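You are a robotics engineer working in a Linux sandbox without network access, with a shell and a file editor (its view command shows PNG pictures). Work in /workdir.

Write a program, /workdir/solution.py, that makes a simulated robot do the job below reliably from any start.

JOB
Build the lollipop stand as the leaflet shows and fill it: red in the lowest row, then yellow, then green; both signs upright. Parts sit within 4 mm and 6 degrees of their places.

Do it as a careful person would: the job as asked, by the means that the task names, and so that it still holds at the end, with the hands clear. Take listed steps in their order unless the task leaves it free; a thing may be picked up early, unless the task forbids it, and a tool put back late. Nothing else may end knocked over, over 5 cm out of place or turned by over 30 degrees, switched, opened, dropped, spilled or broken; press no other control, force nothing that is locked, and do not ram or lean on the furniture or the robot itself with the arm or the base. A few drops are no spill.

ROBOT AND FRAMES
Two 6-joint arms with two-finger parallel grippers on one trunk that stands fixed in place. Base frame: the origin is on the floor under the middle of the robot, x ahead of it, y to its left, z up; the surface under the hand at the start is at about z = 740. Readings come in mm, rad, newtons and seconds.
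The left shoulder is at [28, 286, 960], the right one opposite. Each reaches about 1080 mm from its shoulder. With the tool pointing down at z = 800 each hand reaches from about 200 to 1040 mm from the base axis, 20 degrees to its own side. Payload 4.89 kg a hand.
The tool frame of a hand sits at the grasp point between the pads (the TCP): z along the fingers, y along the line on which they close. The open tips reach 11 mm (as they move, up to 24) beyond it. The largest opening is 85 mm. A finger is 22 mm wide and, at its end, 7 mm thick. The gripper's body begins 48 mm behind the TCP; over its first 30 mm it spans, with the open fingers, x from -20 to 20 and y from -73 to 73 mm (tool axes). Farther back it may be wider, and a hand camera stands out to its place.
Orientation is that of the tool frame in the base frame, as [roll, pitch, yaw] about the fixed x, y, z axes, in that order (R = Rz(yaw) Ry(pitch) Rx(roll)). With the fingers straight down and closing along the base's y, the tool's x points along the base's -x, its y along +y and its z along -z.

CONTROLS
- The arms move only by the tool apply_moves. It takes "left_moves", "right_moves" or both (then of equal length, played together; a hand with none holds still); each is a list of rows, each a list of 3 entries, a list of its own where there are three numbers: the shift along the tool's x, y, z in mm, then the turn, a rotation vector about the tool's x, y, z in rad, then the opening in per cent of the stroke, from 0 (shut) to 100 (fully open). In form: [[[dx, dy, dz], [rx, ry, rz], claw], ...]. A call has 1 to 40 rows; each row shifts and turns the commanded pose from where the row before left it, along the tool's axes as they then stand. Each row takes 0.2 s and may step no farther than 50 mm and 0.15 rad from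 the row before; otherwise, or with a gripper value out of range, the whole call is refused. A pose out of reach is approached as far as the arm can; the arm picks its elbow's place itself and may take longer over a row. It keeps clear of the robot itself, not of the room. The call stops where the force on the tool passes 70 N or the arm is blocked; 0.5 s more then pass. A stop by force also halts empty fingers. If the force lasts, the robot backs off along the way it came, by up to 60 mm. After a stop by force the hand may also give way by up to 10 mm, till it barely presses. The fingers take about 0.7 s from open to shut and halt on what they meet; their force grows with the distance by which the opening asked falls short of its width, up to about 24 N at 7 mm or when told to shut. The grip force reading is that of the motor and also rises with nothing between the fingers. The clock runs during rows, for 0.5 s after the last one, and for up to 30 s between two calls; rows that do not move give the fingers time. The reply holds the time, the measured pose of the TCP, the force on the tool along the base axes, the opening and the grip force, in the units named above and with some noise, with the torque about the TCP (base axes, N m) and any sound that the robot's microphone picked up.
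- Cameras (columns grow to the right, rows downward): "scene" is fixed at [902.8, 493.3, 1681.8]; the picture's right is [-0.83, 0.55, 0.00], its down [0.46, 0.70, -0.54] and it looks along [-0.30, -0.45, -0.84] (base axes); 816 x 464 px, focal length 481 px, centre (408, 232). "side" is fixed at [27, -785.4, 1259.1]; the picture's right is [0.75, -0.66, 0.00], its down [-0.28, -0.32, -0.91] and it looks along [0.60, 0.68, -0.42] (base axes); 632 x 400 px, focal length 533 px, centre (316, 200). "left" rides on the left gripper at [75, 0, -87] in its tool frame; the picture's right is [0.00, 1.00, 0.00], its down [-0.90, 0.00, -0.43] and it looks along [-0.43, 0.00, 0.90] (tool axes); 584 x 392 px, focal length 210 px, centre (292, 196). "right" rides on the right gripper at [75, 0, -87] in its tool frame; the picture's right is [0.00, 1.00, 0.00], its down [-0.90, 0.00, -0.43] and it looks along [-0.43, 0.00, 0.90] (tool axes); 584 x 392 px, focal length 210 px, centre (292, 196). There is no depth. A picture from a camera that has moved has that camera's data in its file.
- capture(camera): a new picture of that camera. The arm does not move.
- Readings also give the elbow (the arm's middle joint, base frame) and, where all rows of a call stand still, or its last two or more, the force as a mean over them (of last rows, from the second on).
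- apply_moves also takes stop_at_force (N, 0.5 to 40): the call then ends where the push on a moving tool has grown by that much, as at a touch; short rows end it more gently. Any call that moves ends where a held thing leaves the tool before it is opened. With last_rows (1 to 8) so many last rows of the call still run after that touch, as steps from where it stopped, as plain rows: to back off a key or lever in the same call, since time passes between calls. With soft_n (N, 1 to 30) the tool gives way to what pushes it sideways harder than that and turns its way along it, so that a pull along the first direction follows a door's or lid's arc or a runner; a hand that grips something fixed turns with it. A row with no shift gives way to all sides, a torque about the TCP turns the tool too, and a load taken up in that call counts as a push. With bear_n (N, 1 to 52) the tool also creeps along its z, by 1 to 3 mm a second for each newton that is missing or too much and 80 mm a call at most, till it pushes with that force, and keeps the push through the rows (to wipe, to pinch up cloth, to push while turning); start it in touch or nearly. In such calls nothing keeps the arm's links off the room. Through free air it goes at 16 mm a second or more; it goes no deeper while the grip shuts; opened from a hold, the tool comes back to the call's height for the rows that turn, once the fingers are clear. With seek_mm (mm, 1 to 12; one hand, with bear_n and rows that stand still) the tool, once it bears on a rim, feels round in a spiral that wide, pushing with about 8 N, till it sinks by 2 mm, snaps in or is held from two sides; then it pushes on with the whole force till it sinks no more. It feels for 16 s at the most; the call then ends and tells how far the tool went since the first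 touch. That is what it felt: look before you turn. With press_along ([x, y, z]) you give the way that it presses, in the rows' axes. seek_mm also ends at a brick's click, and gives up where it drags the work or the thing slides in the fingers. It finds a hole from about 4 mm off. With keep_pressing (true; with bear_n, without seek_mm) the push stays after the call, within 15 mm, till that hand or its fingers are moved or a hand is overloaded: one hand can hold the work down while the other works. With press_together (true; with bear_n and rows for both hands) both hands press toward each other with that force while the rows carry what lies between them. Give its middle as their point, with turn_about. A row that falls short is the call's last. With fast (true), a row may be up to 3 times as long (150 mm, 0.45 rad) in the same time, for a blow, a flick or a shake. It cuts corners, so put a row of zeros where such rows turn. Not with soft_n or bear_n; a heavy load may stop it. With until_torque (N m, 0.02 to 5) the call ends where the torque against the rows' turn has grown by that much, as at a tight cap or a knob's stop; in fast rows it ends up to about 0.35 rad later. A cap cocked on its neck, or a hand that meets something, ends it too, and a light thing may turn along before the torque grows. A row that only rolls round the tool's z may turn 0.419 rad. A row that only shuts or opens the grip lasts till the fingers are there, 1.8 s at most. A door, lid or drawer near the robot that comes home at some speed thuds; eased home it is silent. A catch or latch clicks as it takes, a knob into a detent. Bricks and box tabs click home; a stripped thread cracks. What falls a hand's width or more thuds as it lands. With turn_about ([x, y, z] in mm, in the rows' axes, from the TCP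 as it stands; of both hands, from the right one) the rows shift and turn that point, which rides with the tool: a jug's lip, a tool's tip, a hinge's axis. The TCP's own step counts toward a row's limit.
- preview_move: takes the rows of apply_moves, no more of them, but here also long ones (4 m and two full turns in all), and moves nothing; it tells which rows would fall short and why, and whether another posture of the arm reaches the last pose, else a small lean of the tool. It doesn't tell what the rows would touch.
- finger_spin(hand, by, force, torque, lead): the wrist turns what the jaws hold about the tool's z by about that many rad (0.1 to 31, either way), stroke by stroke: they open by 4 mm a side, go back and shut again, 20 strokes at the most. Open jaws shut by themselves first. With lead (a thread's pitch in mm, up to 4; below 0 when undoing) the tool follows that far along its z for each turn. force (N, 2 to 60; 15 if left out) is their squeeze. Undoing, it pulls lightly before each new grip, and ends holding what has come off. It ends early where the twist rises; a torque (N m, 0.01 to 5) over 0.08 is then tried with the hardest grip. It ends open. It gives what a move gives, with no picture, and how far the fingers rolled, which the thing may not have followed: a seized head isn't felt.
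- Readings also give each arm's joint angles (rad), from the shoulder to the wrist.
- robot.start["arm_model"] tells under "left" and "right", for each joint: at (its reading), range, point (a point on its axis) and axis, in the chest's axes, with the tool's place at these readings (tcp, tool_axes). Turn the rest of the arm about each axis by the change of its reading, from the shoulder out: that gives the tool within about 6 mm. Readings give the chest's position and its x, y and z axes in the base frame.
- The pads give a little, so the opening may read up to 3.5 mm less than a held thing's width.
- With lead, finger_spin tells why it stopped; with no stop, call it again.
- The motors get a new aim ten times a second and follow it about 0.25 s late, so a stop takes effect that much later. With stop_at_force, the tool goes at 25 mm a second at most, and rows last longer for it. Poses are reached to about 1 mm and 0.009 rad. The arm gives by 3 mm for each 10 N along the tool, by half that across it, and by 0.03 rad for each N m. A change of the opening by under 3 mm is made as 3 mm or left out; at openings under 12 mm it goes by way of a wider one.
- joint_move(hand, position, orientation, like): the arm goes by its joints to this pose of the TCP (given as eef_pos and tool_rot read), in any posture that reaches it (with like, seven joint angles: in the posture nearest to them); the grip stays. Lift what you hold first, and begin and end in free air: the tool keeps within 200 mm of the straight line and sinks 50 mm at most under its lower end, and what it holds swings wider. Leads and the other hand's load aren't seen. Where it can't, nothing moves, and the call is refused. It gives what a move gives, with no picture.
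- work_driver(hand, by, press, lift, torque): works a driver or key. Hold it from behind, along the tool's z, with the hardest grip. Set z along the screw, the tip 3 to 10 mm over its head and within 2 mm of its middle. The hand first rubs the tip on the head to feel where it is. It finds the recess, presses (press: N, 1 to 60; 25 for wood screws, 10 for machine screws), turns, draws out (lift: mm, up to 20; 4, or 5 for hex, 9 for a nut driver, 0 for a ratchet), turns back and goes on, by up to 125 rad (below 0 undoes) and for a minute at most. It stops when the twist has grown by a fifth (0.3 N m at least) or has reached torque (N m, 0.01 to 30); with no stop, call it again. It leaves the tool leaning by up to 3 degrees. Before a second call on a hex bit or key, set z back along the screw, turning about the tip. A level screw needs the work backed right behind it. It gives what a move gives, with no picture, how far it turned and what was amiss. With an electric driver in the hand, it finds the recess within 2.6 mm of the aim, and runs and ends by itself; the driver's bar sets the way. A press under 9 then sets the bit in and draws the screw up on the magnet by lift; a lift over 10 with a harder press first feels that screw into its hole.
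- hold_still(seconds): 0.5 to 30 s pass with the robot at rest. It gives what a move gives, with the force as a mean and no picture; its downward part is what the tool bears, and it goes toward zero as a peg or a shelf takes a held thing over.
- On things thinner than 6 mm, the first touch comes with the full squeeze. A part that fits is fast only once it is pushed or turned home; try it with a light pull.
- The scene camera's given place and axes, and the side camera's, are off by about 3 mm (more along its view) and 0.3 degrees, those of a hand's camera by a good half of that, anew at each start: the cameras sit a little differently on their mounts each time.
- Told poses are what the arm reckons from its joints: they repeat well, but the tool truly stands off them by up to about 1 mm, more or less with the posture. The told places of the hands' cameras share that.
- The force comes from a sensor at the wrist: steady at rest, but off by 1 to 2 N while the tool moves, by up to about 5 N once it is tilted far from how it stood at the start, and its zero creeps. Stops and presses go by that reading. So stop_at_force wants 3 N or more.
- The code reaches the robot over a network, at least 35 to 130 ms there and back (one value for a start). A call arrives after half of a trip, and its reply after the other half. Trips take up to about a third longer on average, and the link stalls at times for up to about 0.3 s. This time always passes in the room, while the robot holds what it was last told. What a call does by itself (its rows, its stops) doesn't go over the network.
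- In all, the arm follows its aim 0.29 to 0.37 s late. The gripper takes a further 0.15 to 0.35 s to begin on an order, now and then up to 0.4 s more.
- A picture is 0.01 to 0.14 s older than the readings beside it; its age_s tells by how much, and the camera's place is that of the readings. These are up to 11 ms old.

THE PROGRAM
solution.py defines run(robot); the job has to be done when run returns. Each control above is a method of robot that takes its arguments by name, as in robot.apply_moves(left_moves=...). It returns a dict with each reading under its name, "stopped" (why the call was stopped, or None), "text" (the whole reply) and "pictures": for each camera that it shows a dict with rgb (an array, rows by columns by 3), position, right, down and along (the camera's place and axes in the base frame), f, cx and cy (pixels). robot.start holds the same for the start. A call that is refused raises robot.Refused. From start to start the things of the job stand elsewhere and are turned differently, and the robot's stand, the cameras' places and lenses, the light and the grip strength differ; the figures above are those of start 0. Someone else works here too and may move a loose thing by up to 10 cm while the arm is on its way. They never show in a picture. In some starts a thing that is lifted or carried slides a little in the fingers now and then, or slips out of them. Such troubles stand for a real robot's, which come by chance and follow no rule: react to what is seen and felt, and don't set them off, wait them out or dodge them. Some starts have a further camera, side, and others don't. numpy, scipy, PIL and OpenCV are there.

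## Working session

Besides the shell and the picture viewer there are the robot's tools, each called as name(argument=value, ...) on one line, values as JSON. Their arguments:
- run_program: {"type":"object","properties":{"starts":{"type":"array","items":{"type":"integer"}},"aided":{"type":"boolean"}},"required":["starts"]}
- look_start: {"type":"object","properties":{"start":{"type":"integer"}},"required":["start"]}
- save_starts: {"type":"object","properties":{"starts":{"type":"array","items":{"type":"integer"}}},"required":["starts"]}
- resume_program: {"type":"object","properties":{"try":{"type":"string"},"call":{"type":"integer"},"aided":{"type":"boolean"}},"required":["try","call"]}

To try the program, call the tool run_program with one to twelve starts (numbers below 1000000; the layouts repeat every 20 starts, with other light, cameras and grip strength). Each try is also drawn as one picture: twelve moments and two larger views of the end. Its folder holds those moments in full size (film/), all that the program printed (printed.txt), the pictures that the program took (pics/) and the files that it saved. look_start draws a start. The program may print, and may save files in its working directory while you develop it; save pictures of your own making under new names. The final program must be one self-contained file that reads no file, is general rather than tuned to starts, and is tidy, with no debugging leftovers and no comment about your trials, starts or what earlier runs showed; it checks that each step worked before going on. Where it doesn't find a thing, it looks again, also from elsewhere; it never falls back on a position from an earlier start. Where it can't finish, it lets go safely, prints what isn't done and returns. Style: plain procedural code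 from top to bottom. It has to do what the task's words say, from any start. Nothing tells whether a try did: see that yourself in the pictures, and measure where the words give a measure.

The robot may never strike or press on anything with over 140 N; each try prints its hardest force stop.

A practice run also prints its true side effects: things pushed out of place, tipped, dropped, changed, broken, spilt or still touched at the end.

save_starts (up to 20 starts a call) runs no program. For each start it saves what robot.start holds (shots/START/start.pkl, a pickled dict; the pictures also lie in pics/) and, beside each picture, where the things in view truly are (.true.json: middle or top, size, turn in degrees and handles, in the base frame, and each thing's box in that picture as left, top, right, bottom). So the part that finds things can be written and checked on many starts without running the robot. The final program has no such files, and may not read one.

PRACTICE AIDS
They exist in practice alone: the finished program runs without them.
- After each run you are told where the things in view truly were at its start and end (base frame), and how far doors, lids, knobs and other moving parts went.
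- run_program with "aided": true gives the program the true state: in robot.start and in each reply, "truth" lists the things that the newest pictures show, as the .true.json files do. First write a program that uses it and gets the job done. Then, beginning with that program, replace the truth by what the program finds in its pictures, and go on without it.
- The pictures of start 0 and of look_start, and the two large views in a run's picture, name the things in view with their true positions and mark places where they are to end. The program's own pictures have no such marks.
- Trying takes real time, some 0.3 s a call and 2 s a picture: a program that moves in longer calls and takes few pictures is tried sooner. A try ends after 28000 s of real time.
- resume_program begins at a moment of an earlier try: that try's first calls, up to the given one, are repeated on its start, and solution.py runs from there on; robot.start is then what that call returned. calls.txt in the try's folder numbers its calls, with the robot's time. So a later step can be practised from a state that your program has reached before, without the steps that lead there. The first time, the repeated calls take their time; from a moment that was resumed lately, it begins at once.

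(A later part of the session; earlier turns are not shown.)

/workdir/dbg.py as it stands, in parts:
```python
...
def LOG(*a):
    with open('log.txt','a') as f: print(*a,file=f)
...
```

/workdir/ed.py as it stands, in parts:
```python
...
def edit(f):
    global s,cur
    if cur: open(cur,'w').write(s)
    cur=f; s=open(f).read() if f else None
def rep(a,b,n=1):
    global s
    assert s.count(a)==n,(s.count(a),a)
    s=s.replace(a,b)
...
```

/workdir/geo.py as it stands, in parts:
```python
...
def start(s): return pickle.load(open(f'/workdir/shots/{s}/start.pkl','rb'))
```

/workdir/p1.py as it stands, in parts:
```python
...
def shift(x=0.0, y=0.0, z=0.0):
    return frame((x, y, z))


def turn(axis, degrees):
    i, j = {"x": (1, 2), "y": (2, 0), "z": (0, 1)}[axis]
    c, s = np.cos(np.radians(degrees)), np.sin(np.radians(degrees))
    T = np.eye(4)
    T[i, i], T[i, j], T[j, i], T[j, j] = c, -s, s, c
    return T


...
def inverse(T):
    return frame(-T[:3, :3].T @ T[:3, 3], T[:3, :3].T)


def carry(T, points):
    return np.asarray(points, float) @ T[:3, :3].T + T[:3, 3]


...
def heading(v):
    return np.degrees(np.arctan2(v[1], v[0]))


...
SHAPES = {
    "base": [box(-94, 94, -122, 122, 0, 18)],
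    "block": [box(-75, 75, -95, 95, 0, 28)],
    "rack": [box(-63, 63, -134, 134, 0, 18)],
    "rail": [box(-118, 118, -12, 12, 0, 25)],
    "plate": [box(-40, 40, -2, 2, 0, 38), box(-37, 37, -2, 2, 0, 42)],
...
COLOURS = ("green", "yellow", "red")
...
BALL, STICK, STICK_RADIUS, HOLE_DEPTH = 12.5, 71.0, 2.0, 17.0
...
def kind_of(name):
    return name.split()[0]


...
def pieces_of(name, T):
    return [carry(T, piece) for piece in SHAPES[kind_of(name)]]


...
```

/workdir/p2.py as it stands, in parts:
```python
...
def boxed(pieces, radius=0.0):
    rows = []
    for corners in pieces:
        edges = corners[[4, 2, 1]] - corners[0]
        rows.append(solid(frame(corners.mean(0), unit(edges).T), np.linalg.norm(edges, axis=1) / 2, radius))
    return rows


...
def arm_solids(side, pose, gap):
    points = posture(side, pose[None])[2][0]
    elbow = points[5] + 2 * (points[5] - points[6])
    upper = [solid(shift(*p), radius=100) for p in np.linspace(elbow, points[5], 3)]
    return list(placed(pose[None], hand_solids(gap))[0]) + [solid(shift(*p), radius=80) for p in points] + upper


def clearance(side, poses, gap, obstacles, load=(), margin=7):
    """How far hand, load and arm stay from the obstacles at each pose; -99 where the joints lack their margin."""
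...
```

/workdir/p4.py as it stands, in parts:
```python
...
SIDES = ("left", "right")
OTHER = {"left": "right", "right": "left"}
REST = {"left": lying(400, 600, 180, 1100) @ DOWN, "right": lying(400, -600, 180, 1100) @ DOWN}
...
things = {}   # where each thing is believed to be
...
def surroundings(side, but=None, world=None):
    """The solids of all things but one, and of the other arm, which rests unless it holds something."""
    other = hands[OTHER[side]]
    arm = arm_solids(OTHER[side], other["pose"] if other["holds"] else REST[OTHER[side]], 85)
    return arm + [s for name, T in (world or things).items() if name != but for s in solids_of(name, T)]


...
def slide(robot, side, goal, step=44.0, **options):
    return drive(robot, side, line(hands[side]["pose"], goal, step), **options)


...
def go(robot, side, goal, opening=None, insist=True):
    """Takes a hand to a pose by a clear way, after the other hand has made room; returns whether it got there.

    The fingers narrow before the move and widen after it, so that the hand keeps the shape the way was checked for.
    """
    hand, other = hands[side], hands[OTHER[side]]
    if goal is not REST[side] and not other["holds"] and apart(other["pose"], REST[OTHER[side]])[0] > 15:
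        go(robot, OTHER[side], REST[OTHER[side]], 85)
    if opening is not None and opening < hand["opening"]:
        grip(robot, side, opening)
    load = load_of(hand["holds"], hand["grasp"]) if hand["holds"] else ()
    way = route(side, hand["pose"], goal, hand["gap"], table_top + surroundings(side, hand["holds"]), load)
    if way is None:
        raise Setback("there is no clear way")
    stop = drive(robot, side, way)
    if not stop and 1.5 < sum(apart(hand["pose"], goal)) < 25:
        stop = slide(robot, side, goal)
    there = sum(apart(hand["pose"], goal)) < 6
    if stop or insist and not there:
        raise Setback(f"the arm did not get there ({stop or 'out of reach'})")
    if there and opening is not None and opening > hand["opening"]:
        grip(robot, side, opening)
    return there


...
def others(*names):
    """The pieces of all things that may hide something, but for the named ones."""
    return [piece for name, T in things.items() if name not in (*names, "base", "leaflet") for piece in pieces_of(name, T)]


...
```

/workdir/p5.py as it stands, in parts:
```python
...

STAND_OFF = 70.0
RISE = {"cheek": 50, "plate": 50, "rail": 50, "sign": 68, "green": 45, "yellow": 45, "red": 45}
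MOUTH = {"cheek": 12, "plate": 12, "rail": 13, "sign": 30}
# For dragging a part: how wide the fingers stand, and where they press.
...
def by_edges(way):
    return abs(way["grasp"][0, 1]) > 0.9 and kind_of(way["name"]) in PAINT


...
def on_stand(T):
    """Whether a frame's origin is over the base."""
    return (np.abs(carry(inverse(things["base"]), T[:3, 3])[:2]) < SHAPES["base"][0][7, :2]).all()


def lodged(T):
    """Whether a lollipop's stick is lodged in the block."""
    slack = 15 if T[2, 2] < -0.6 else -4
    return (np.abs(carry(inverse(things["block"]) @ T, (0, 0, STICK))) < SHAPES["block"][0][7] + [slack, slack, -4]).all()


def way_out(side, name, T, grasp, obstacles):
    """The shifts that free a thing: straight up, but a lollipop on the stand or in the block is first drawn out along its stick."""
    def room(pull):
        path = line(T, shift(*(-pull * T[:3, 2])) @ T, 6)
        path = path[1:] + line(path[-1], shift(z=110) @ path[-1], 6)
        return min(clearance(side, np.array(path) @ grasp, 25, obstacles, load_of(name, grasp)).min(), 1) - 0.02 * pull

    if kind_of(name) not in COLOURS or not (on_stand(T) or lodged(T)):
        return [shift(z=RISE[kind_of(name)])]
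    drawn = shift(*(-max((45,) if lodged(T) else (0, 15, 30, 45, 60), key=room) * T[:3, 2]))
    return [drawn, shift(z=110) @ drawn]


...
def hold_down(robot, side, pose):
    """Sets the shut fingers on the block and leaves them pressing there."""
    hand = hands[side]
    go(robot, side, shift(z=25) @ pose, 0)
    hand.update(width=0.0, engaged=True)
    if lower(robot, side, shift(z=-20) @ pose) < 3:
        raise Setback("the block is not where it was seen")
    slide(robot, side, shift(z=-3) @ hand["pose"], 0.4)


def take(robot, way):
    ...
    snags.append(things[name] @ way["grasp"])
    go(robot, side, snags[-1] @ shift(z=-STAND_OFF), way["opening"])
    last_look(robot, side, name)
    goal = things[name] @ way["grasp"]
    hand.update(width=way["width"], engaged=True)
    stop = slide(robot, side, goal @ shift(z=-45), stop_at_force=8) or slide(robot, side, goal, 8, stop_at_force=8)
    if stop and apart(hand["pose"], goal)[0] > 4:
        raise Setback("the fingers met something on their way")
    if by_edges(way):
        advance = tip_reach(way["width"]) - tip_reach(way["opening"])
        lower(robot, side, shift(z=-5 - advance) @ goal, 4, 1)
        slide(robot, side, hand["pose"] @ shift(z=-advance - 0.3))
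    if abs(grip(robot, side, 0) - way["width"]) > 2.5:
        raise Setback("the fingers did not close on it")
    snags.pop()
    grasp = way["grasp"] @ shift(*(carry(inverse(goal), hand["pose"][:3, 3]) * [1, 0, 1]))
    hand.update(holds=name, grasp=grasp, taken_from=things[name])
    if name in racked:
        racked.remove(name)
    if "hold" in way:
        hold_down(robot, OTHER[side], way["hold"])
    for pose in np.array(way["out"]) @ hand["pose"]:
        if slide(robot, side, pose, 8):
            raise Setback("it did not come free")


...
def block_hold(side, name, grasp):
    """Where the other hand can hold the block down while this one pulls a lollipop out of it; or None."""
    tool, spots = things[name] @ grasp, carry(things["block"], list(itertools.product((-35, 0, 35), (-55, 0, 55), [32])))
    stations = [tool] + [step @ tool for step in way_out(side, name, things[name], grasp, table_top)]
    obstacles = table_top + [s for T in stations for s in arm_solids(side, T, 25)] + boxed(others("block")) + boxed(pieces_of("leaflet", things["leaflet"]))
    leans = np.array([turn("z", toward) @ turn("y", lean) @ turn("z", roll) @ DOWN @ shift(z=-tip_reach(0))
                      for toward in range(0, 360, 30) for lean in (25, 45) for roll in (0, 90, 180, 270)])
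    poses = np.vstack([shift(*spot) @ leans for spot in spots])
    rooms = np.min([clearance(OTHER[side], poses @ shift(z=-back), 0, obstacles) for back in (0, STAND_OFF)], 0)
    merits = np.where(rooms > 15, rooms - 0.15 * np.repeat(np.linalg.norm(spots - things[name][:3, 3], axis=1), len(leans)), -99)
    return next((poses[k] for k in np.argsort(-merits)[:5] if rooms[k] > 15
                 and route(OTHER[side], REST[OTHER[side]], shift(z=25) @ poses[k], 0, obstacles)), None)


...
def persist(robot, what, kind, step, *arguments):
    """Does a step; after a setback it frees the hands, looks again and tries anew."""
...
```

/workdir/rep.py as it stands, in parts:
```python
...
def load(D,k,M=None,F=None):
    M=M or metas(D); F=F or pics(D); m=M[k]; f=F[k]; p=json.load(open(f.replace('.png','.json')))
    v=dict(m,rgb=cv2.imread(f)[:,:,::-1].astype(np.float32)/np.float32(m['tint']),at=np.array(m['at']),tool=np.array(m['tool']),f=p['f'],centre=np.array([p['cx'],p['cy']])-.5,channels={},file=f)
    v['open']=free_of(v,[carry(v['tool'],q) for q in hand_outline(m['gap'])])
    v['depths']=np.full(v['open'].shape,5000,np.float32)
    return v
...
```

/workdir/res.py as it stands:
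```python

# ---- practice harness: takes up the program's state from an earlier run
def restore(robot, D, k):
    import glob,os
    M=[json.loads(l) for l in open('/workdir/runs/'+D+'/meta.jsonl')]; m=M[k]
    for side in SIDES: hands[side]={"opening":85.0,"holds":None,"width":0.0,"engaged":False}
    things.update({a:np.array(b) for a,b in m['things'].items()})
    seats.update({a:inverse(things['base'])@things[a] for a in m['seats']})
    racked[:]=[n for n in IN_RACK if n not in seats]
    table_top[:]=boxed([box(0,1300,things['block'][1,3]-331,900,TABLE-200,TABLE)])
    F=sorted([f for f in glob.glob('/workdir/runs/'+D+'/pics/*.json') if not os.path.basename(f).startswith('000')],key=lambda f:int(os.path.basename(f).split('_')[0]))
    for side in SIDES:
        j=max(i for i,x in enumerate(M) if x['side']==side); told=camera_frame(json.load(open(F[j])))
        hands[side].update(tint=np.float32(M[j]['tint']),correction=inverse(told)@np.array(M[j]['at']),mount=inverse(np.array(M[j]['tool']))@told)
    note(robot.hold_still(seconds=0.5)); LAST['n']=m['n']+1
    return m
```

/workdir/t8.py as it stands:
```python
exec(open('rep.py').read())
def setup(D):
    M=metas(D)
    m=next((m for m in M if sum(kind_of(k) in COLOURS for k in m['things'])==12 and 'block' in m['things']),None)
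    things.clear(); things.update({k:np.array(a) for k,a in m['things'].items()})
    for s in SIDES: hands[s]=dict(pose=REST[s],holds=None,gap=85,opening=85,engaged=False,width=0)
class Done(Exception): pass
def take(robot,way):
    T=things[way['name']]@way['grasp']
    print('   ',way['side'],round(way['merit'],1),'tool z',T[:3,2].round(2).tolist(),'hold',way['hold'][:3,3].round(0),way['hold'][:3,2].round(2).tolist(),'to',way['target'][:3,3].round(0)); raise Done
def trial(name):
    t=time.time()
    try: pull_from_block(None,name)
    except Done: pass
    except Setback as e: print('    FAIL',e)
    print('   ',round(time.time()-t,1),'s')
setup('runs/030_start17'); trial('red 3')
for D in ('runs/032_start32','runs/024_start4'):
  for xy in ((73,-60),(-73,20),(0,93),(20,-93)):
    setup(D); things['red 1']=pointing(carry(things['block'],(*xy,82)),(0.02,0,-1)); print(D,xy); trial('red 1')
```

View /workdir/runs/043_start37/film.png

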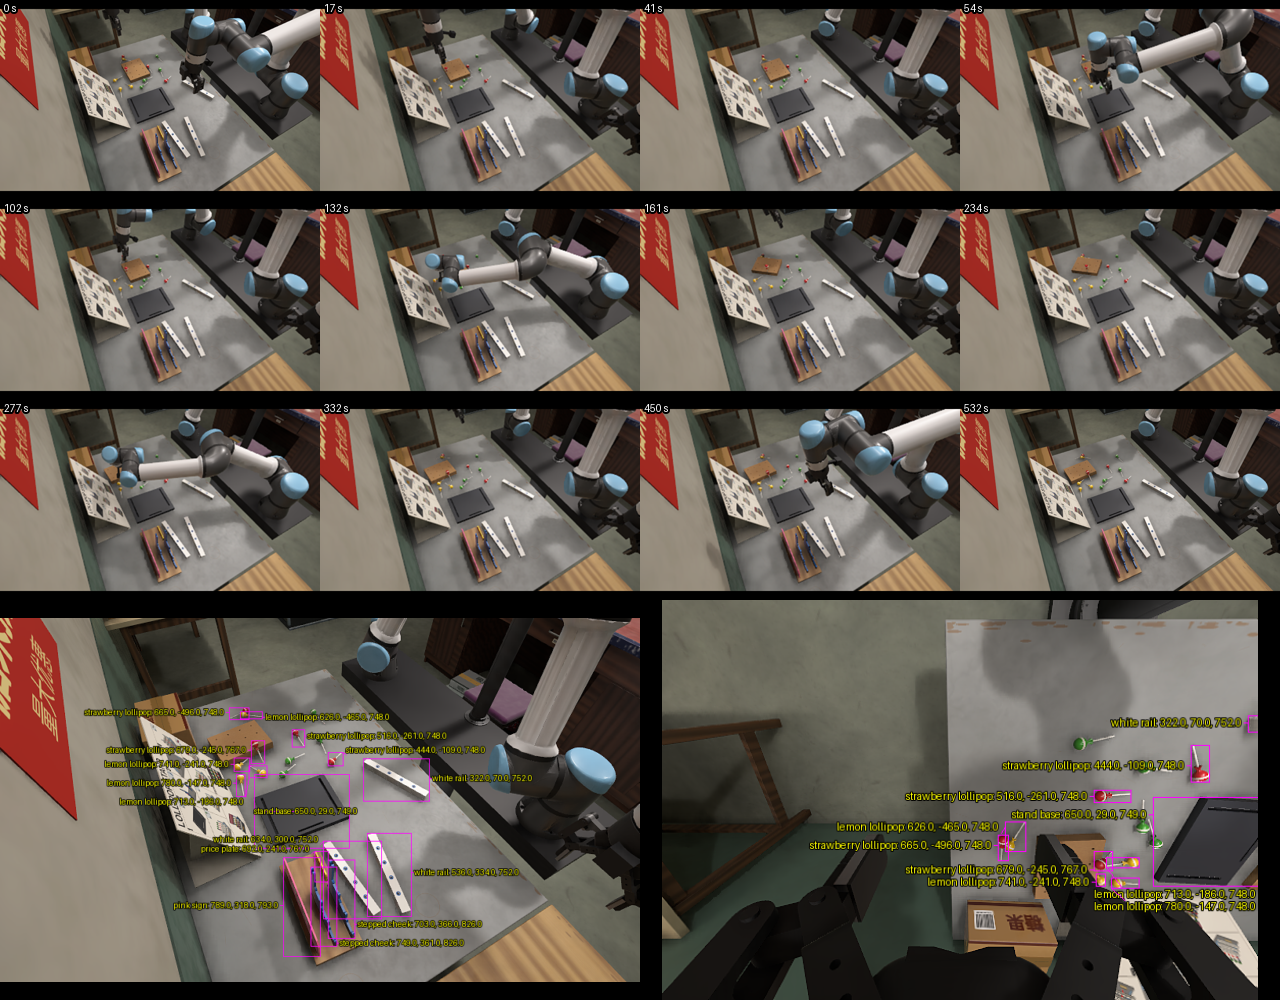

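```bash
cd /workdir && n=$(grep -n "^way" runs/043_start37/log.txt | sed -n 2p | cut -d: -f1); sed -n "$n,$((n+22))p" runs/043_start37/log.txt | cut -c1-260; n=$(grep -n "^way" runs/043_start77/log.txt | sed -n 2p | cut -d: -f1); sed -n "$n,$((n+22))p" runs/043_start77/log.txt | cut -c1-200
```

```text
way left red 3 6.5 [  6.4 -11.1 -10.1 -21.4 -37.1 -57.3] 40 [ 675.  -289.9  820.9]
   .98 r t234 n13  at[ 400.  -599.1 1100.5] err[ 0.   0.9 -0.5 -0.   0.1  0.3] F[0.0, 0.7, 0.0] gap85.3  
   .99 l t236 n1  at[ 400.3  600.3 1100.8] err[-0.1 -0.   0.   0.   0.1  0. ] F[0.1, 0.1, 0.3] gap40.7  
   .100 l t242 n21  at[ 700.8 -240.3  883.1] err[ 0.1 -2.3  2.4  0.4 -0.2  0.1] F[0.8, -0.9, -0.2] gap40.7  
   .101 l t244 n1  at[ 703.6 -240.9  885.4] err[-0.7  0.5  0.1 -0.2 -0.2  0. ] F[1.0, -1.0, -0.1] gap40.7  
   #102 picture 33 last_look<take
pre 0.95 0.3 [-1.  -0.2 -0.   0.3  0.  -0. ] truth[-0.3  0.9  1.8]t0
   .103 l t246 n1 {'stop_at_force': 8} at[ 693.8 -253.3  865.5] err[ 0.5 -1.   0.1  0.1  0.1 -0.2] F[1.3, -0.9, 0.4] gap40.7  
   .104 l t248 n6 {'stop_at_force': 8} at[ 680.5 -279.6  831.4] err[-0.4  0.6  0.2  0.   0.1 -0.2] F[1.4, -0.7, 0.2] gap40.7  
   .105 l t250 n1  at[ 680.2 -279.4  831.1] err[ 0.2 -0.4  0.2 -0.3  0.1  0.4] F[2.0, -1.4, 0.0] gap24.4  
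   .106 r t252 n1  at[ 400.5 -599.1 1100.3] err[-0.1  0.   0.1  0.   0.   0. ] F[0.3, 0.6, 0.0] gap0.0  
   .107 r t255 n11  at[ 668.2 -344.   820.6] err[-1.   0.  -1.  -0.2  0.1 -0.1] F[1.4, -1.4, 0.6] gap0.0  
   .108 r t256 n1  at[ 667.7 -344.1  819. ] err[-0.   0.4  0.3  0.2 -0.1 -0.3] F[1.0, -1.2, 1.0] gap0.0  
   .109 r t259 n15 {'stop_at_force': 6} at[ 668.5 -344.7  799.6] err[-10.7  -0.6 -23.    0.3   0.   -0.2] F[1.8, -1.0, 0.8] gap0.0 stopped in row 9 (right hand): the force on the tool changed by as much as was asked; the commanded pose now lies on the row's li
   .110 r t261 n8  at[ 667.5 -345.5  798.7] err[ 0.2  0.5 -2.4 -0.4 -0.1  0.2] F[1.5, -1.1, 6.3] gap0.0  
   .111 l t263 n6  at[ 678.6 -280.2  864.5] err[ 5.5 -0.6  7.  -0.1 -0.3  0.1] F[-0.2, 0.2, 0.5] gap24.4 stopped in row 6 (right hand): the force on the tool passed its limit at 70 N (the readings are from after the stop); the commanded pose is now the measure
!!!!! freeing the lollipops it did not come free
   .112 l t265 n4 {'stop_at_force': 15} at[ 678.  -280.2  886.4] err[ 1.7 -0.5  2.6  0.3  0.  -0.4] F[1.1, -0.6, -0.6] gap23.9  
   .113 r t268 n11  at[ 399.6 -599.9 1099.7] err[ 0.4  0.1  0.3 -0.1 -0.4 -0. ] F[0.3, -0.2, -0.3] gap0.0  
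   .114 r t269 n1  at[ 399.7 -599.8 1099.7] err[-0.1  0.1  0.   0.1  0.2  0.1] F[0.3, -0.1, -0.2] gap85.3  
   .115 l t270 n1  at[ 680.6 -278.8  875.9] err[ 0.7  0.3 -0.3  0.1 -0.2  0.2] F[1.1, -1.0, -0.1] gap23.9  
   .116 l t274 n16 {'stop_at_force': 4} at[ 679.4 -279.6  829.6] err[-0.8 -0.3 -0.  -0.   0.1 -0.1] F[0.9, -1.0, 0.1] gap23.9  
   .117 l t275 n1  at[ 679.4 -279.6  829.7] err[-0.1 -0.  -0.1 -0.1  0.   0. ] F[0.8, -1.0, 0.4] gap32.8  
way left red 4 6.3 [  9.   -9.  -10.1 -16.1 -38.8 -43. ] 40 [ 677.2 -291.9  820.6]
   .90 r t209 n13  at[ 400.8 -599.7 1101.1] err[-0.8  0.3 -1.1 -0.2 -0.1 -0.1] F[0.8, -0.6, 0.1] gap84.7  
   .91 r t210 n1  at[ 400.6 -600.4 1100.1] err[-0.6 -0.4 -0.1  0.3  0.3 -0.1] F[-0.3, -0.4, 0.2] gap84.7  
   .92 l t212 n1  at[ 401.1  600.8 1099.9] err[-0.1 -0.   0.   0.  -0.   0.1] F[-0.6, 0.3, 0.0] gap39.6  
   .93 l t216 n21  at[ 689.1 -240.9  883.9] err[-0.2 -4.   4.   0.4  0.4  0.1] F[-0.9, 1.3, 0.3] gap39.6  
   .94 l t217 n1  at[ 694.4 -239.3  887.6] err[ 1.   0.5 -0.8 -0.2 -0.2 -0. ] F[-1.2, 1.2, 0.6] gap39.6  
   #95 picture 29 last_look<take
pre 0.92 0.68 [-1.  -0.7 -0.2  0.3 -0.   0. ] truth[ 1.7 -0.3  2.2]t8
   .96 l t219 n1 {'stop_at_force': 8} at[ 687.7 -254.9  868.4] err[-0.8  0.  -0.3  0.1  0.3 -0.1] F[-0.5, 1.0, 0.5] gap39.6  
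   .97 l t222 n6 {'stop_at_force': 8} at[ 680.5 -280.2  831.3] err[ 0.4  0.3  0.2  0.1  0.3 -0.1] F[-0.5, 0.8, 0.1] gap39.6  
   .98 l t223 n1  at[ 680.8 -280.   831.5] err[ 0.1  0.2 -0.3 -0.2 -0.3  0.1] F[-0.9, 2.5, 0.0] gap25.5  
   .99 r t225 n1  at[ 400.4 -600.3 1100.3] err[0. 0. 0. 0. 0. 0.] F[-0.2, -0.2, 0.1] gap0.0  
   .100 r t229 n11  at[ 650.7 -333.9  818.6] err[ 1.3 -0.7  0.1  0.1  0.   0.2] F[0.5, -1.1, 1.5] gap0.0  
   .101 r t230 n1  at[ 650.4 -332.3  819.6] err[-0.3  0.3 -0.3  0.1  0.   0.2] F[0.5, -1.4, 1.6] gap0.0  
   .102 r t232 n16 {'stop_at_force': 6} at[ 650.8 -332.4  794.2] err[ -8.7  -0.1 -18.   -0.1   0.   -0.3] F[-0.1, -1.0, 1.8] gap0.0 stopped in row 11 (right hand): the force on the tool changed by as 
   .103 r t235 n8  at[ 650.6 -332.5  794.2] err[-1.1  0.1 -2.8  0.1 -0.1 -0.1] F[0.9, -1.4, 9.0] gap0.0  
   .104 l t237 n6  at[ 673.9 -280.7  876.1] err[-0.  -0.1  0.2  0.1  0.  -0. ] F[-0.6, 1.2, -0.2] gap25.2  
   .105 l t240 n14  at[ 674.7 -280.3  986. ] err[ 0.6  0.4 -0.1  0.  -0.  -0. ] F[-0.9, 1.1, -0.2] gap25.2  
   .106 r t242 n4  at[ 650.5 -332.5  816.6] err[ 1.1  0.1  2.3 -0.2  0.1  0.1] F[0.0, -1.1, 1.0] gap0.0  
   .107 r t245 n11  at[ 399.1 -599.5 1099.6] err[ 0.9  0.5  0.4 -0.2 -0.3  0.1] F[0.2, -0.3, 0.3] gap0.0  
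   .108 r t247 n1  at[ 399.4 -599.9 1099.8] err[-0.3 -0.4 -0.2 -0.1  0.4  0. ] F[-0.2, -0.8, 0.3] gap85.1  
   .109 l t253 n30  at[ 540.5 -484.6  813.3] err[ 0.7 -0.6  0.1  0.2  0.2 -0.1] F[-2.2, 1.3, 0.4] gap25.2  
   .110 l t257 n16 {'stop_at_force': 4} at[ 540.3 -484.6  773.5] err[ 5.3  0.2 -5.3  0.1  0.3 -0. ] F[-2.3, 1.3, 1.4] gap25.2 stopped in row 16 (left hand): the force on the tool changed by as much as
```

```bash
cd /workdir && python3 - <<'EOF'
exec(open('ed.py').read())
edit('p5.py')
rep('''    if "hold" in way:
        hold_down(robot, OTHER[side], way["hold"])
''','')
rep('''    if by_edges(way):
        advance''','''    if "hold" in way:
        hold_down(robot, OTHER[side], way["hold"])
    if by_edges(way):
        advance''')
rep('for s in arm_solids(side, T, 25)]','for s in arm_solids(side, T, 40)]')
rep('slide(robot, side, shift(z=-3) @ hand["pose"], 0.4)','slide(robot, side, shift(z=-4) @ hand["pose"], 0.4)')
edit('p4.py')
rep('''which rests unless it holds something."""''','''which rests unless it is at work."""''')
rep('other["pose"] if other["holds"] else','other["pose"] if other["engaged"] else')
rep('and not other["holds"] and apart','and not other["engaged"] and apart')
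edit(None)
EOF
cat > exl2.py <<'EOF'

# ---- practice harness: resumes before the lodged lollipop
import sys
def run(robot):
    D=min((('043_start37',17,103),('043_start77',17,101),('041_start17',21,122),('042_start57',21,122)),key=lambda e:abs(e[2]-robot.start['time']))
    D=[d for d in ('043_start37','043_start77','041_start17','042_start57') if abs(json.load(open(f'/workdir/runs/{d}/pics/000_right.json'))['f']-robot.capture(camera='right')['pictures']['right']['f'])<0.01][0]
    M=[json.loads(l) for l in open('/workdir/runs/'+D+'/meta.jsonl')]
    k=next(i for i,m in enumerate(M) if m['who'].startswith('last_look'))
    restore(robot,D,k); LOG(D)
    try: persist(robot, "freeing the lollipops", None, pull_from_block)
    except Setback as t: print('not done',t)
    for side in SIDES: go(robot, side, REST[side], 85)
EOF
./build.sh p1.py p2.py p3.py dbg.py p4.py p5.py res.py exl2.py; for r in 043_start37 043_start77 041_start17 042_start57; do grep -m1 -B8 "^way" runs/$r/log.txt | grep '^   [.#]' | tail -1 | cut -c1-60;  grep -m1 -A1 "^way" runs/$r/log.txt | tail -1| cut -c1-60; grep -o '"f": [0-9.]*' runs/$r/pics/000_right.json; done
```

```text
   #47 picture 17 look<find_lollipops
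   .48 r t116 n13  at[ 398.9 -599.2 1099.6] err[ 1.1  0.8  0
"f": 210.3
   #47 picture 17 look<find_lollipops
   .48 r t115 n13  at[ 397.9 -597.5 1100.9] err[ 2.1  2.5 -0
"f": 210.3
   #54 picture 21 look<find_lollipops
   .55 r t138 n13  at[ 399.  -600.2 1100.4] err[ 1.  -0.2 -0
"f": 210.3
   #54 picture 21 look<find_lollipops
   .55 r t139 n13  at[ 399.6 -599.6 1101.2] err[ 0.4  0.4 -1
"f": 210.3
```

```bash
cd /workdir && python3 - <<'EOF'
import re
s=open('exl2.py').read()
at={}
for d,c in (('043_start37',47),('043_start77',47),('041_start17',54),('042_start57',54)):
    l=[x.split() for x in open(f'runs/{d}/calls.txt') if x.split()[0]==str(c)][0]; at[d]=float(l[1]); print(d,l)
s=re.sub(r"    D=min.*\n    D=\[d.*\n", f"    D=min({at!r}.items(),key=lambda e:abs(e[1]-robot.start['time']))[0]\n", s)
open('exl2.py','w').write(s)
EOF
./build.sh p1.py p2.py p3.py dbg.py p4.py p5.py res.py exl2.py
```

```text
043_start37 ['47', '106.1', 's', 'capture']
043_start77 ['47', '104.6', 's', 'capture']
041_start17 ['54', '125.7', 's', 'capture']
042_start57 ['54', '126.5', 's', 'capture']
```

resume_program(try="043_start37", call=47, aided=true)

```text
start 37: the program ran to its end; ended at 349 s after 98 calls; force stops 1, the hardest at 70 N; side effects: none; picture: runs/044_start37/film.png
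truly, at the start (base frame, mm): stand base middle [650.0, 29.0, 749.0], turned 176.0 degrees; stepped cheek middle [749.0, 361.0, 826.0], turned -95.0 degrees; stepped cheek middle [703.0, 366.0, 826.0], turned -95.0 degrees; price plate middle [692.0, 241.0, 767.0], turned -95.0 degrees; pink sign middle [789.0, 318.0, 793.0], turned -95.0 degrees; white rail middle [536.0, 334.0, 752.0], turned -102.0 degrees; strawberry lollipop middle [444.0, -109.0, 748.0], turned 121.0 degrees; strawberry lollipop middle [656.0, -463.0, 748.0], turned -42.0 degrees; strawberry lollipop middle [516.0, -261.0, 748.0], turned -1.0 degrees; strawberry lollipop middle [685.0, -269.0, 790.0], turned -109.0 degrees; white rail middle [322.0, 70.0, 752.0], turned 113.0 degrees; lemon lollipop middle [713.0, -186.0, 748.0], turned -155.0 degrees; lemon lollipop middle [780.0, -147.0, 748.0], turned -15.0 degrees; lemon lollipop middle [625.0, -433.0, 748.0], turned -117.0 degrees; lemon lollipop middle [754.0, -278.0, 748.0], turned 115.0 degrees; white rail middle [634.0, 300.0, 752.0], turned -86.0 degrees
truly, at the end (base frame, mm): stand base middle [650.0, 29.0, 749.0], turned 176.0 degrees; stepped cheek middle [749.0, 361.0, 826.0], turned -95.0 degrees; stepped cheek middle [703.0, 366.0, 826.0], turned -95.0 degrees; price plate middle [692.0, 241.0, 767.0], turned -95.0 degrees; pink sign middle [789.0, 318.0, 793.0], turned -95.0 degrees; white rail middle [536.0, 334.0, 752.0], turned -102.0 degrees; strawberry lollipop middle [444.0, -109.0, 748.0], turned 121.0 degrees; strawberry lollipop middle [656.0, -463.0, 748.0], turned -42.0 degrees; strawberry lollipop middle [516.0, -261.0, 748.0], turned -1.0 degrees; strawberry lollipop middle [812.0, -216.0, 748.0],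 turned -167.0 degrees; white rail middle [322.0, 70.0, 752.0], turned 113.0 degrees; lemon lollipop middle [713.0, -186.0, 748.0], turned -155.0 degrees; lemon lollipop middle [780.0, -147.0, 748.0], turned -15.0 degrees; lemon lollipop middle [625.0, -433.0, 748.0], turned -117.0 degrees; lemon lollipop middle [761.0, -281.0, 748.0], turned 103.0 degrees; white rail middle [634.0, 300.0, 752.0], turned -86.0 degrees
freeing the lollipops: it slipped out of the fingers
freeing the lollipops: it slipped out of the fingers
```

resume_program(try="043_start77", call=47, aided=true)

```text
start 77: the program ran to its end; ended at 205 s after 43 calls; force stops 1, the hardest at 70 N; side effects: none; picture: runs/045_start77/film.png
truly, at the start (base frame, mm): stand base middle [650.0, 29.0, 749.0], turned 176.0 degrees; stepped cheek middle [749.0, 361.0, 826.0], turned -95.0 degrees; stepped cheek middle [703.0, 365.0, 826.0], turned -95.0 degrees; price plate middle [692.0, 241.0, 767.0], turned -95.0 degrees; pink sign middle [789.0, 317.0, 793.0], turned -95.0 degrees; white rail middle [536.0, 334.0, 752.0], turned -102.0 degrees; strawberry lollipop middle [444.0, -109.0, 748.0], turned 121.0 degrees; strawberry lollipop middle [656.0, -464.0, 748.0], turned -42.0 degrees; strawberry lollipop middle [516.0, -261.0, 748.0], turned -1.0 degrees; strawberry lollipop middle [685.0, -269.0, 790.0], turned -109.0 degrees; white rail middle [322.0, 70.0, 752.0], turned 113.0 degrees; lemon lollipop middle [713.0, -186.0, 748.0], turned -155.0 degrees; lemon lollipop middle [780.0, -148.0, 748.0], turned -15.0 degrees; lemon lollipop middle [624.0, -434.0, 748.0], turned -117.0 degrees; lemon lollipop middle [754.0, -278.0, 748.0], turned 115.0 degrees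; white rail middle [634.0, 300.0, 752.0], turned -86.0 degrees
truly, at the end (base frame, mm): stand base middle [650.0, 29.0, 749.0], turned 176.0 degrees; stepped cheek middle [749.0, 361.0, 826.0], turned -95.0 degrees; stepped cheek middle [703.0, 365.0, 826.0], turned -95.0 degrees; price plate middle [692.0, 241.0, 767.0], turned -95.0 degrees; pink sign middle [789.0, 317.0, 793.0], turned -95.0 degrees; white rail middle [536.0, 334.0, 752.0], turned -102.0 degrees; strawberry lollipop middle [444.0, -109.0, 748.0], turned 121.0 degrees; strawberry lollipop middle [656.0, -464.0, 748.0], turned -42.0 degrees; strawberry lollipop middle [516.0, -261.0, 748.0], turned -1.0 degrees; strawberry lollipop middle [709.0, -239.0, 764.0], turned -89.0 degrees; white rail middle [322.0, 70.0, 752.0], turned 113.0 degrees; lemon lollipop middle [715.0, -185.0, 748.0], turned -151.0 degrees; lemon lollipop middle [780.0, -148.0, 748.0], turned -15.0 degrees; lemon lollipop middle [624.0, -434.0, 748.0], turned -117.0 degrees; lemon lollipop middle [754.0, -278.0, 748.0], turned 115.0 degrees; white rail middle [634.0, 300.0, 752.0], turned -86.0 degrees
freeing the lollipops: it did not come free
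It could not be put back: it slipped out of the fingers
```

```bash
cd /workdir && for r in $(ls runs | tail -2); do head -1 runs/$r/log.txt; grep -A22 "^way" runs/$r/log.txt | cut -c1-190 | sed -n '1p;8,20p'; grep "^red \[ 68\|^doubt red \[ 68\|^block\|!!!" runs/$r/log.txt | cut -c1-150; done
```

```text
043_start37
way left red 4 6.7 [ 11.1  -6.4 -10.1 -10.7 -40.  -28.7] 40 [ 685.7 -268.8  821.1]
   .59 l t126 n1 {'stop_at_force': 8} at[ 706.6 -232.   865.1] err[ 0.6 -0.5  0.5 -0.   0.   0.2] F[1.0, -0.4, -0.2] gap40.5  
   .60 l t129 n6 {'stop_at_force': 8} at[ 692.5 -257.2  831.8] err[-0.1  0.3 -0.4  0.   0.  -0.5] F[0.9, -0.9, -0.1] gap40.5  
   .61 r t130 n1  at[ 400.4 -600.2 1099.7] err[ 0.1 -0.1 -0.1  0.2  0.1  0. ] F[0.2, 0.0, 0.1] gap0.0  
   .62 r t133 n11  at[ 644.2 -304.6  820.3] err[-0.6 -1.  -0.9  0.   0.5 -0.1] F[1.1, -1.0, 1.0] gap0.0  
   .63 r t134 n1  at[ 642.9 -304.3  818.8] err[ 0.4  0.3  0.3 -0.  -0.5 -0.1] F[1.3, -0.5, 0.4] gap0.0  
   .64 r t137 n15 {'stop_at_force': 6} at[ 643.3 -304.6  794.2] err[ -8.2  -0.2 -18.2  -0.   -0.5  -0.1] F[0.9, -0.7, 1.6] gap0.0 stopped in row 11 (right hand): the force on the tool change
   .65 r t140 n11  at[ 643.1 -304.9  794.1] err[-1.4  0.  -3.7  0.1  0.2 -0. ] F[0.6, 2.6, 10.8] gap0.0  
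   .66 l t142 n1  at[ 692.1 -256.8  832.3] err[ 0.2 -0.2 -0.1  0.2  0.5 -0.1] F[0.0, -6.1, -0.1] gap25.6  
   .67 l t144 n6  at[ 690.7 -257.4  875.8] err[ 0.5 -0.1  1.5 -0.1 -0.5  0.1] F[1.0, -0.7, -0.5] gap0.0 stopped in row 6 (left hand): the held thing left the tool; the commanded pose is now 
!!!!! freeing the lollipops it slipped out of the fingers
   .68 l t145 n1  at[ 690.7 -257.4  875.8] err[0. 0. 0. 0. 0. 0.] F[0.9, -1.0, -0.5] gap32.8  
   .69 l t147 n6  at[ 713.8 -218.8  929.7] err[-0.2 -0.  -0.2  0.   0.   0. ] F[0.7, -1.2, -0.5] gap32.8  
   .70 r t148 n1  at[ 643.2 -305.9  794.5] err[-0.1 -0.1 -0.3  0.   0.   0. ] F[1.2, -1.3, 1.9] gap14.0  
!!!!! freeing the lollipops it slipped out of the fingers
block 0.9 [ 624. -300.  740.    0.    0.    8.]
!!!!! freeing the lollipops it slipped out of the fingers
block 0.92 [ 632. -304.  740.    0.    0.    8.]
043_start77
way left red 4 6.7 [ 11.1  -6.4 -10.1 -10.7 -40.  -28.7] 40 [ 684.7 -269.9  821.6]
pre 0.93 0.45 [ 0.3 -1.7  0.  -1.6 -0.   0. ] truth[0.2 0.3 2.6]t0
   .61 l t125 n1 {'stop_at_force': 8} at[ 705.3 -231.5  865.4] err[-0.2 -0.3  0.1 -0.   0.1  0.4] F[0.8, 0.8, 0.0] gap39.6  
   .62 l t128 n6 {'stop_at_force': 8} at[ 691.7 -257.5  832.3] err[-0.3  1.  -0.6 -0.2 -0.2  0.1] F[1.0, 1.0, -0.3] gap39.6  
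   .63 r t130 n1  at[ 400.3 -600.  1099.9] err[-0.   0.1 -0.   0.   0.   0. ] F[-0.5, -0.4, 0.4] gap0.0  
   .64 r t133 n11  at[ 642.6 -304.8  819.6] err[-0.1  0.3 -0.4  0.1  0.1  0.2] F[0.6, -1.8, 2.6] gap0.0  
   .65 r t136 n16 {'stop_at_force': 6} at[ 642.8 -305.   794. ] err[ -8.2   0.  -18.    0.2  -0.1   0.2] F[0.4, -0.9, 2.7] gap0.0 stopped in row 12 (right hand): the force on the tool change
   .66 r t139 n11  at[ 642.7 -305.   793.9] err[-1.6  0.1 -3.6 -0.  -0.1  0. ] F[-1.9, -0.3, 11.7] gap0.0  
   .67 l t140 n1  at[ 690.6 -257.9  831.5] err[-0.  -0.7  0.8  0.2  0.2  0.1] F[0.3, -0.5, 0.0] gap25.2  
   .68 l t141 n6  at[ 691.2 -257.7  830.8] err[30.8 -0.8 33.7  0.  -0.5 -0.1] F[1.7, 3.2, 1.7] gap25.5 stopped in row 1 (right hand): the force on the tool passed its limit at 70 N (the read
!!!!! freeing the lollipops it did not come free
   .69 l t142 n4 {'stop_at_force': 15} at[ 690.6 -256.8  831.7] err[16.4 -1.6 17.6  0.1  0.4 -0.2] F[0.5, -2.6, 0.4] gap25.5 stopped in row 2 (left hand): the force on the tool changed by as
   .70 l t143 n2  at[ 690.9 -258.3  876.6] err[-0.2  0.8  0.1  0.1 -0.   0.1] F[0.7, 0.5, 0.1] gap0.0 stopped in row 2 (left hand): the held thing left the tool; the commanded pose is now th
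   .71 l t144 n1  at[ 691.  -258.2  876.1] err[0.4 0.  0.3 0.  0.  0. ] F[0.6, 0.7, 0.5] gap32.9  
!!!!! freeing the lollipops it did not come free
block 0.89 [ 632. -288.  740.    0.    0.   16.]
red [ 685. -255.  781.] [ 686.6 -253.   781.2] [0.73, 0.42, -0.54] 0.9 0.62
```

```bash
cd /workdir && python3 - <<'EOF'
exec(open('ed.py').read())
edit('p5.py')
rep('''    """The shifts that free a thing: straight up, but a lollipop on the stand or in the block is first drawn out along its stick."""''',
'''    """The moves that free a thing: straight up, but a lollipop on the stand may first need drawing out along its stick."""''')
rep('''    if kind_of(name) not in COLOURS or not (on_stand(T) or lodged(T)):
        return [shift(z=RISE[kind_of(name)])]
    drawn = shift(*(-max((45,) if lodged(T) else (0, 15, 30, 45, 60), key=room) * T[:3, 2]))
''','''    if kind_of(name) in COLOURS and lodged(T):
        return levering(T)
    if kind_of(name) not in COLOURS or not on_stand(T):
        return [shift(z=RISE[kind_of(name)])]
    drawn = shift(*(-max((0, 15, 30, 45, 60), key=room) * T[:3, 2]))
''')
rep('''def way_out(''','''def levering(T):
    """The moves that tip a lodged lollipop out over the block's nearest side, draw it out and lift it."""
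    tip = carry(T, (0, 0, STICK))
    local = carry(inverse(things["block"]), tip)[:2]
    axis = np.argmax(np.abs(local) - SHAPES["block"][0][7, :2])
    outward = things["block"][:3, axis] * np.sign(local[axis])
    pivot = shift(*tip) @ turn("z", heading(outward))
    lean = np.degrees(np.arctan2(-T[:3, 2] @ outward, -T[2, 2]))
    tips = [pivot @ turn("y", angle) @ inverse(pivot) for angle in np.linspace(0, max(LEVER - lean, 0), 9)[1:]]
    drawn = [shift(*(-pull * (tips[-1] @ T)[:3, 2])) @ tips[-1] for pull in (3, 6, 9, 30)]
    return tips + drawn + [shift(z=70) @ drawn[-1]]


def way_out(''')
rep('STAND_OFF = 70.0\n','STAND_OFF = 70.0\nLEVER = 40\n')
rep('''    stations = [tool] + [step @ tool for step in way_out(side, name, things[name], grasp, table_top)]
    obstacles = table_top + [s for T in stations for s in arm_solids(side, T, 40)] + boxed(others("block")) + boxed(pieces_of("leaflet", things["leaflet"]))
''','''    stations = [tool] + [step @ tool for step in levering(things[name])]
    if clearance(side, stations, 25, table_top + surroundings(side, name)).min() < 3:
        return None
    obstacles = table_top + boxed(others("block") + pieces_of("leaflet", things["leaflet"]))
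    obstacles += [s for T in stations[:9:4] + stations[-2:] for s in arm_solids(side, T, 40)]
''')
edit(None)
EOF
./build.sh p1.py p2.py p3.py dbg.py p4.py p5.py res.py exl2.py; python3 t8.py
```

```text
Traceback (most recent call last):
  File "/workdir/t8.py", line 17, in <module>
    setup('runs/030_start17'); trial('red 3')
                               ~~~~~^^^^^^^^^
  File "/workdir/t8.py", line 13, in trial
    try: pull_from_block(None,name)
         ~~~~~~~~~~~~~~~^^^^^^^^^^^
TypeError: pull_from_block() takes 1 positional argument but 2 were given
```

resume_program(try="043_start37", call=47, aided=true)

```text
start 37: the program ran to its end; ended at 280 s after 73 calls; force stops 0; side effects: none; picture: runs/046_start37/film.png
truly, at the start (base frame, mm): stand base middle [650.0, 29.0, 749.0], turned 176.0 degrees; stepped cheek middle [749.0, 361.0, 826.0], turned -95.0 degrees; stepped cheek middle [703.0, 366.0, 826.0], turned -95.0 degrees; price plate middle [692.0, 241.0, 767.0], turned -95.0 degrees; pink sign middle [789.0, 318.0, 793.0], turned -95.0 degrees; white rail middle [536.0, 334.0, 752.0], turned -102.0 degrees; strawberry lollipop middle [444.0, -109.0, 748.0], turned 121.0 degrees; strawberry lollipop middle [656.0, -463.0, 748.0], turned -42.0 degrees; strawberry lollipop middle [516.0, -261.0, 748.0], turned -1.0 degrees; strawberry lollipop middle [685.0, -269.0, 790.0], turned -109.0 degrees; white rail middle [322.0, 70.0, 752.0], turned 113.0 degrees; lemon lollipop middle [713.0, -186.0, 748.0], turned -155.0 degrees; lemon lollipop middle [780.0, -147.0, 748.0], turned -15.0 degrees; lemon lollipop middle [625.0, -433.0, 748.0], turned -117.0 degrees; lemon lollipop middle [754.0, -278.0, 748.0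], turned 115.0 degrees; white rail middle [634.0, 300.0, 752.0], turned -86.0 degrees
truly, at the end (base frame, mm): stand base middle [650.0, 29.0, 749.0], turned 176.0 degrees; stepped cheek middle [749.0, 361.0, 826.0], turned -95.0 degrees; stepped cheek middle [703.0, 366.0, 826.0], turned -95.0 degrees; price plate middle [692.0, 241.0, 767.0], turned -95.0 degrees; pink sign middle [789.0, 318.0, 793.0], turned -95.0 degrees; white rail middle [536.0, 334.0, 752.0], turned -102.0 degrees; strawberry lollipop middle [444.0, -109.0, 748.0], turned 121.0 degrees; strawberry lollipop middle [657.0, -464.0, 748.0], turned -44.0 degrees; strawberry lollipop middle [458.0, -268.0, 748.0], turned -5.0 degrees; strawberry lollipop middle [648.0, -284.0, 752.0], turned -81.0 degrees; white rail middle [322.0, 70.0, 752.0], turned 113.0 degrees; lemon lollipop middle [716.0, -185.0, 748.0], turned -150.0 degrees; lemon lollipop middle [780.0, -147.0, 748.0], turned -15.0 degrees; lemon lollipop middle [622.0, -443.0, 748.0], turned -100.0 degrees; lemon lollipop middle [808.0, -333.0, 748.0], turned 131.0 degrees; white rail middle [634.0, 300.0, 752.0], turned -86.0 degrees
freeing the lollipops: it slipped out of the fingers
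```

resume_program(try="043_start77", call=47, aided=true)

```text
start 77: the program ran to its end; ended at 480 s after 160 calls; force stops 0; side effects: none; picture: runs/047_start77/film.png
truly, at the start (base frame, mm): stand base middle [650.0, 29.0, 749.0], turned 176.0 degrees; stepped cheek middle [749.0, 361.0, 826.0], turned -95.0 degrees; stepped cheek middle [703.0, 365.0, 826.0], turned -95.0 degrees; price plate middle [692.0, 241.0, 767.0], turned -95.0 degrees; pink sign middle [789.0, 317.0, 793.0], turned -95.0 degrees; white rail middle [536.0, 334.0, 752.0], turned -102.0 degrees; strawberry lollipop middle [444.0, -109.0, 748.0], turned 121.0 degrees; strawberry lollipop middle [656.0, -464.0, 748.0], turned -42.0 degrees; strawberry lollipop middle [516.0, -261.0, 748.0], turned -1.0 degrees; strawberry lollipop middle [685.0, -269.0, 790.0], turned -109.0 degrees; white rail middle [322.0, 70.0, 752.0], turned 113.0 degrees; lemon lollipop middle [713.0, -186.0, 748.0], turned -155.0 degrees; lemon lollipop middle [780.0, -148.0, 748.0], turned -15.0 degrees; lemon lollipop middle [624.0, -434.0, 748.0], turned -117.0 degrees; lemon lollipop middle [754.0, -278.0, 748.0], turned 115.0 degrees; white rail middle [634.0, 300.0, 752.0], turned -86.0 degrees
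truly, at the end (base frame, mm): stand base middle [650.0, 29.0, 749.0], turned 176.0 degrees; stepped cheek middle [749.0, 361.0, 826.0], turned -95.0 degrees; stepped cheek middle [703.0, 365.0, 826.0], turned -95.0 degrees; price plate middle [692.0, 241.0, 767.0], turned -95.0 degrees; pink sign middle [789.0, 317.0, 793.0], turned -95.0 degrees; white rail middle [536.0, 334.0, 752.0], turned -102.0 degrees; strawberry lollipop middle [444.0, -109.0, 748.0], turned 121.0 degrees; strawberry lollipop middle [656.0, -464.0, 748.0], turned -42.0 degrees; strawberry lollipop middle [516.0, -261.0, 748.0], turned -1.0 degrees; strawberry lollipop middle [727.0, -271.0, 755.0], turned -94.0 degrees; white rail middle [322.0, 70.0, 752.0], turned 113.0 degrees; lemon lollipop middle [713.0, -186.0, 748.0], turned -155.0 degrees; lemon lollipop middle [780.0, -148.0, 748.0], turned -15.0 degrees; lemon lollipop middle [624.0, -434.0, 748.0], turned -117.0 degrees; lemon lollipop middle [772.0, -290.0, 748.0], turned 148.0 degrees; white rail middle [634.0, 300.0, 752.0], turned -86.0 degrees
freeing the lollipops: it slipped out of the fingers
freeing the lollipops: no grasp is free
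freeing the lollipops: no grasp is free
freeing the lollipops: no grasp is free
freeing the lollipops: no grasp is free
freeing the lollipops: no grasp is free
freeing the lollipops: no grasp is free
```

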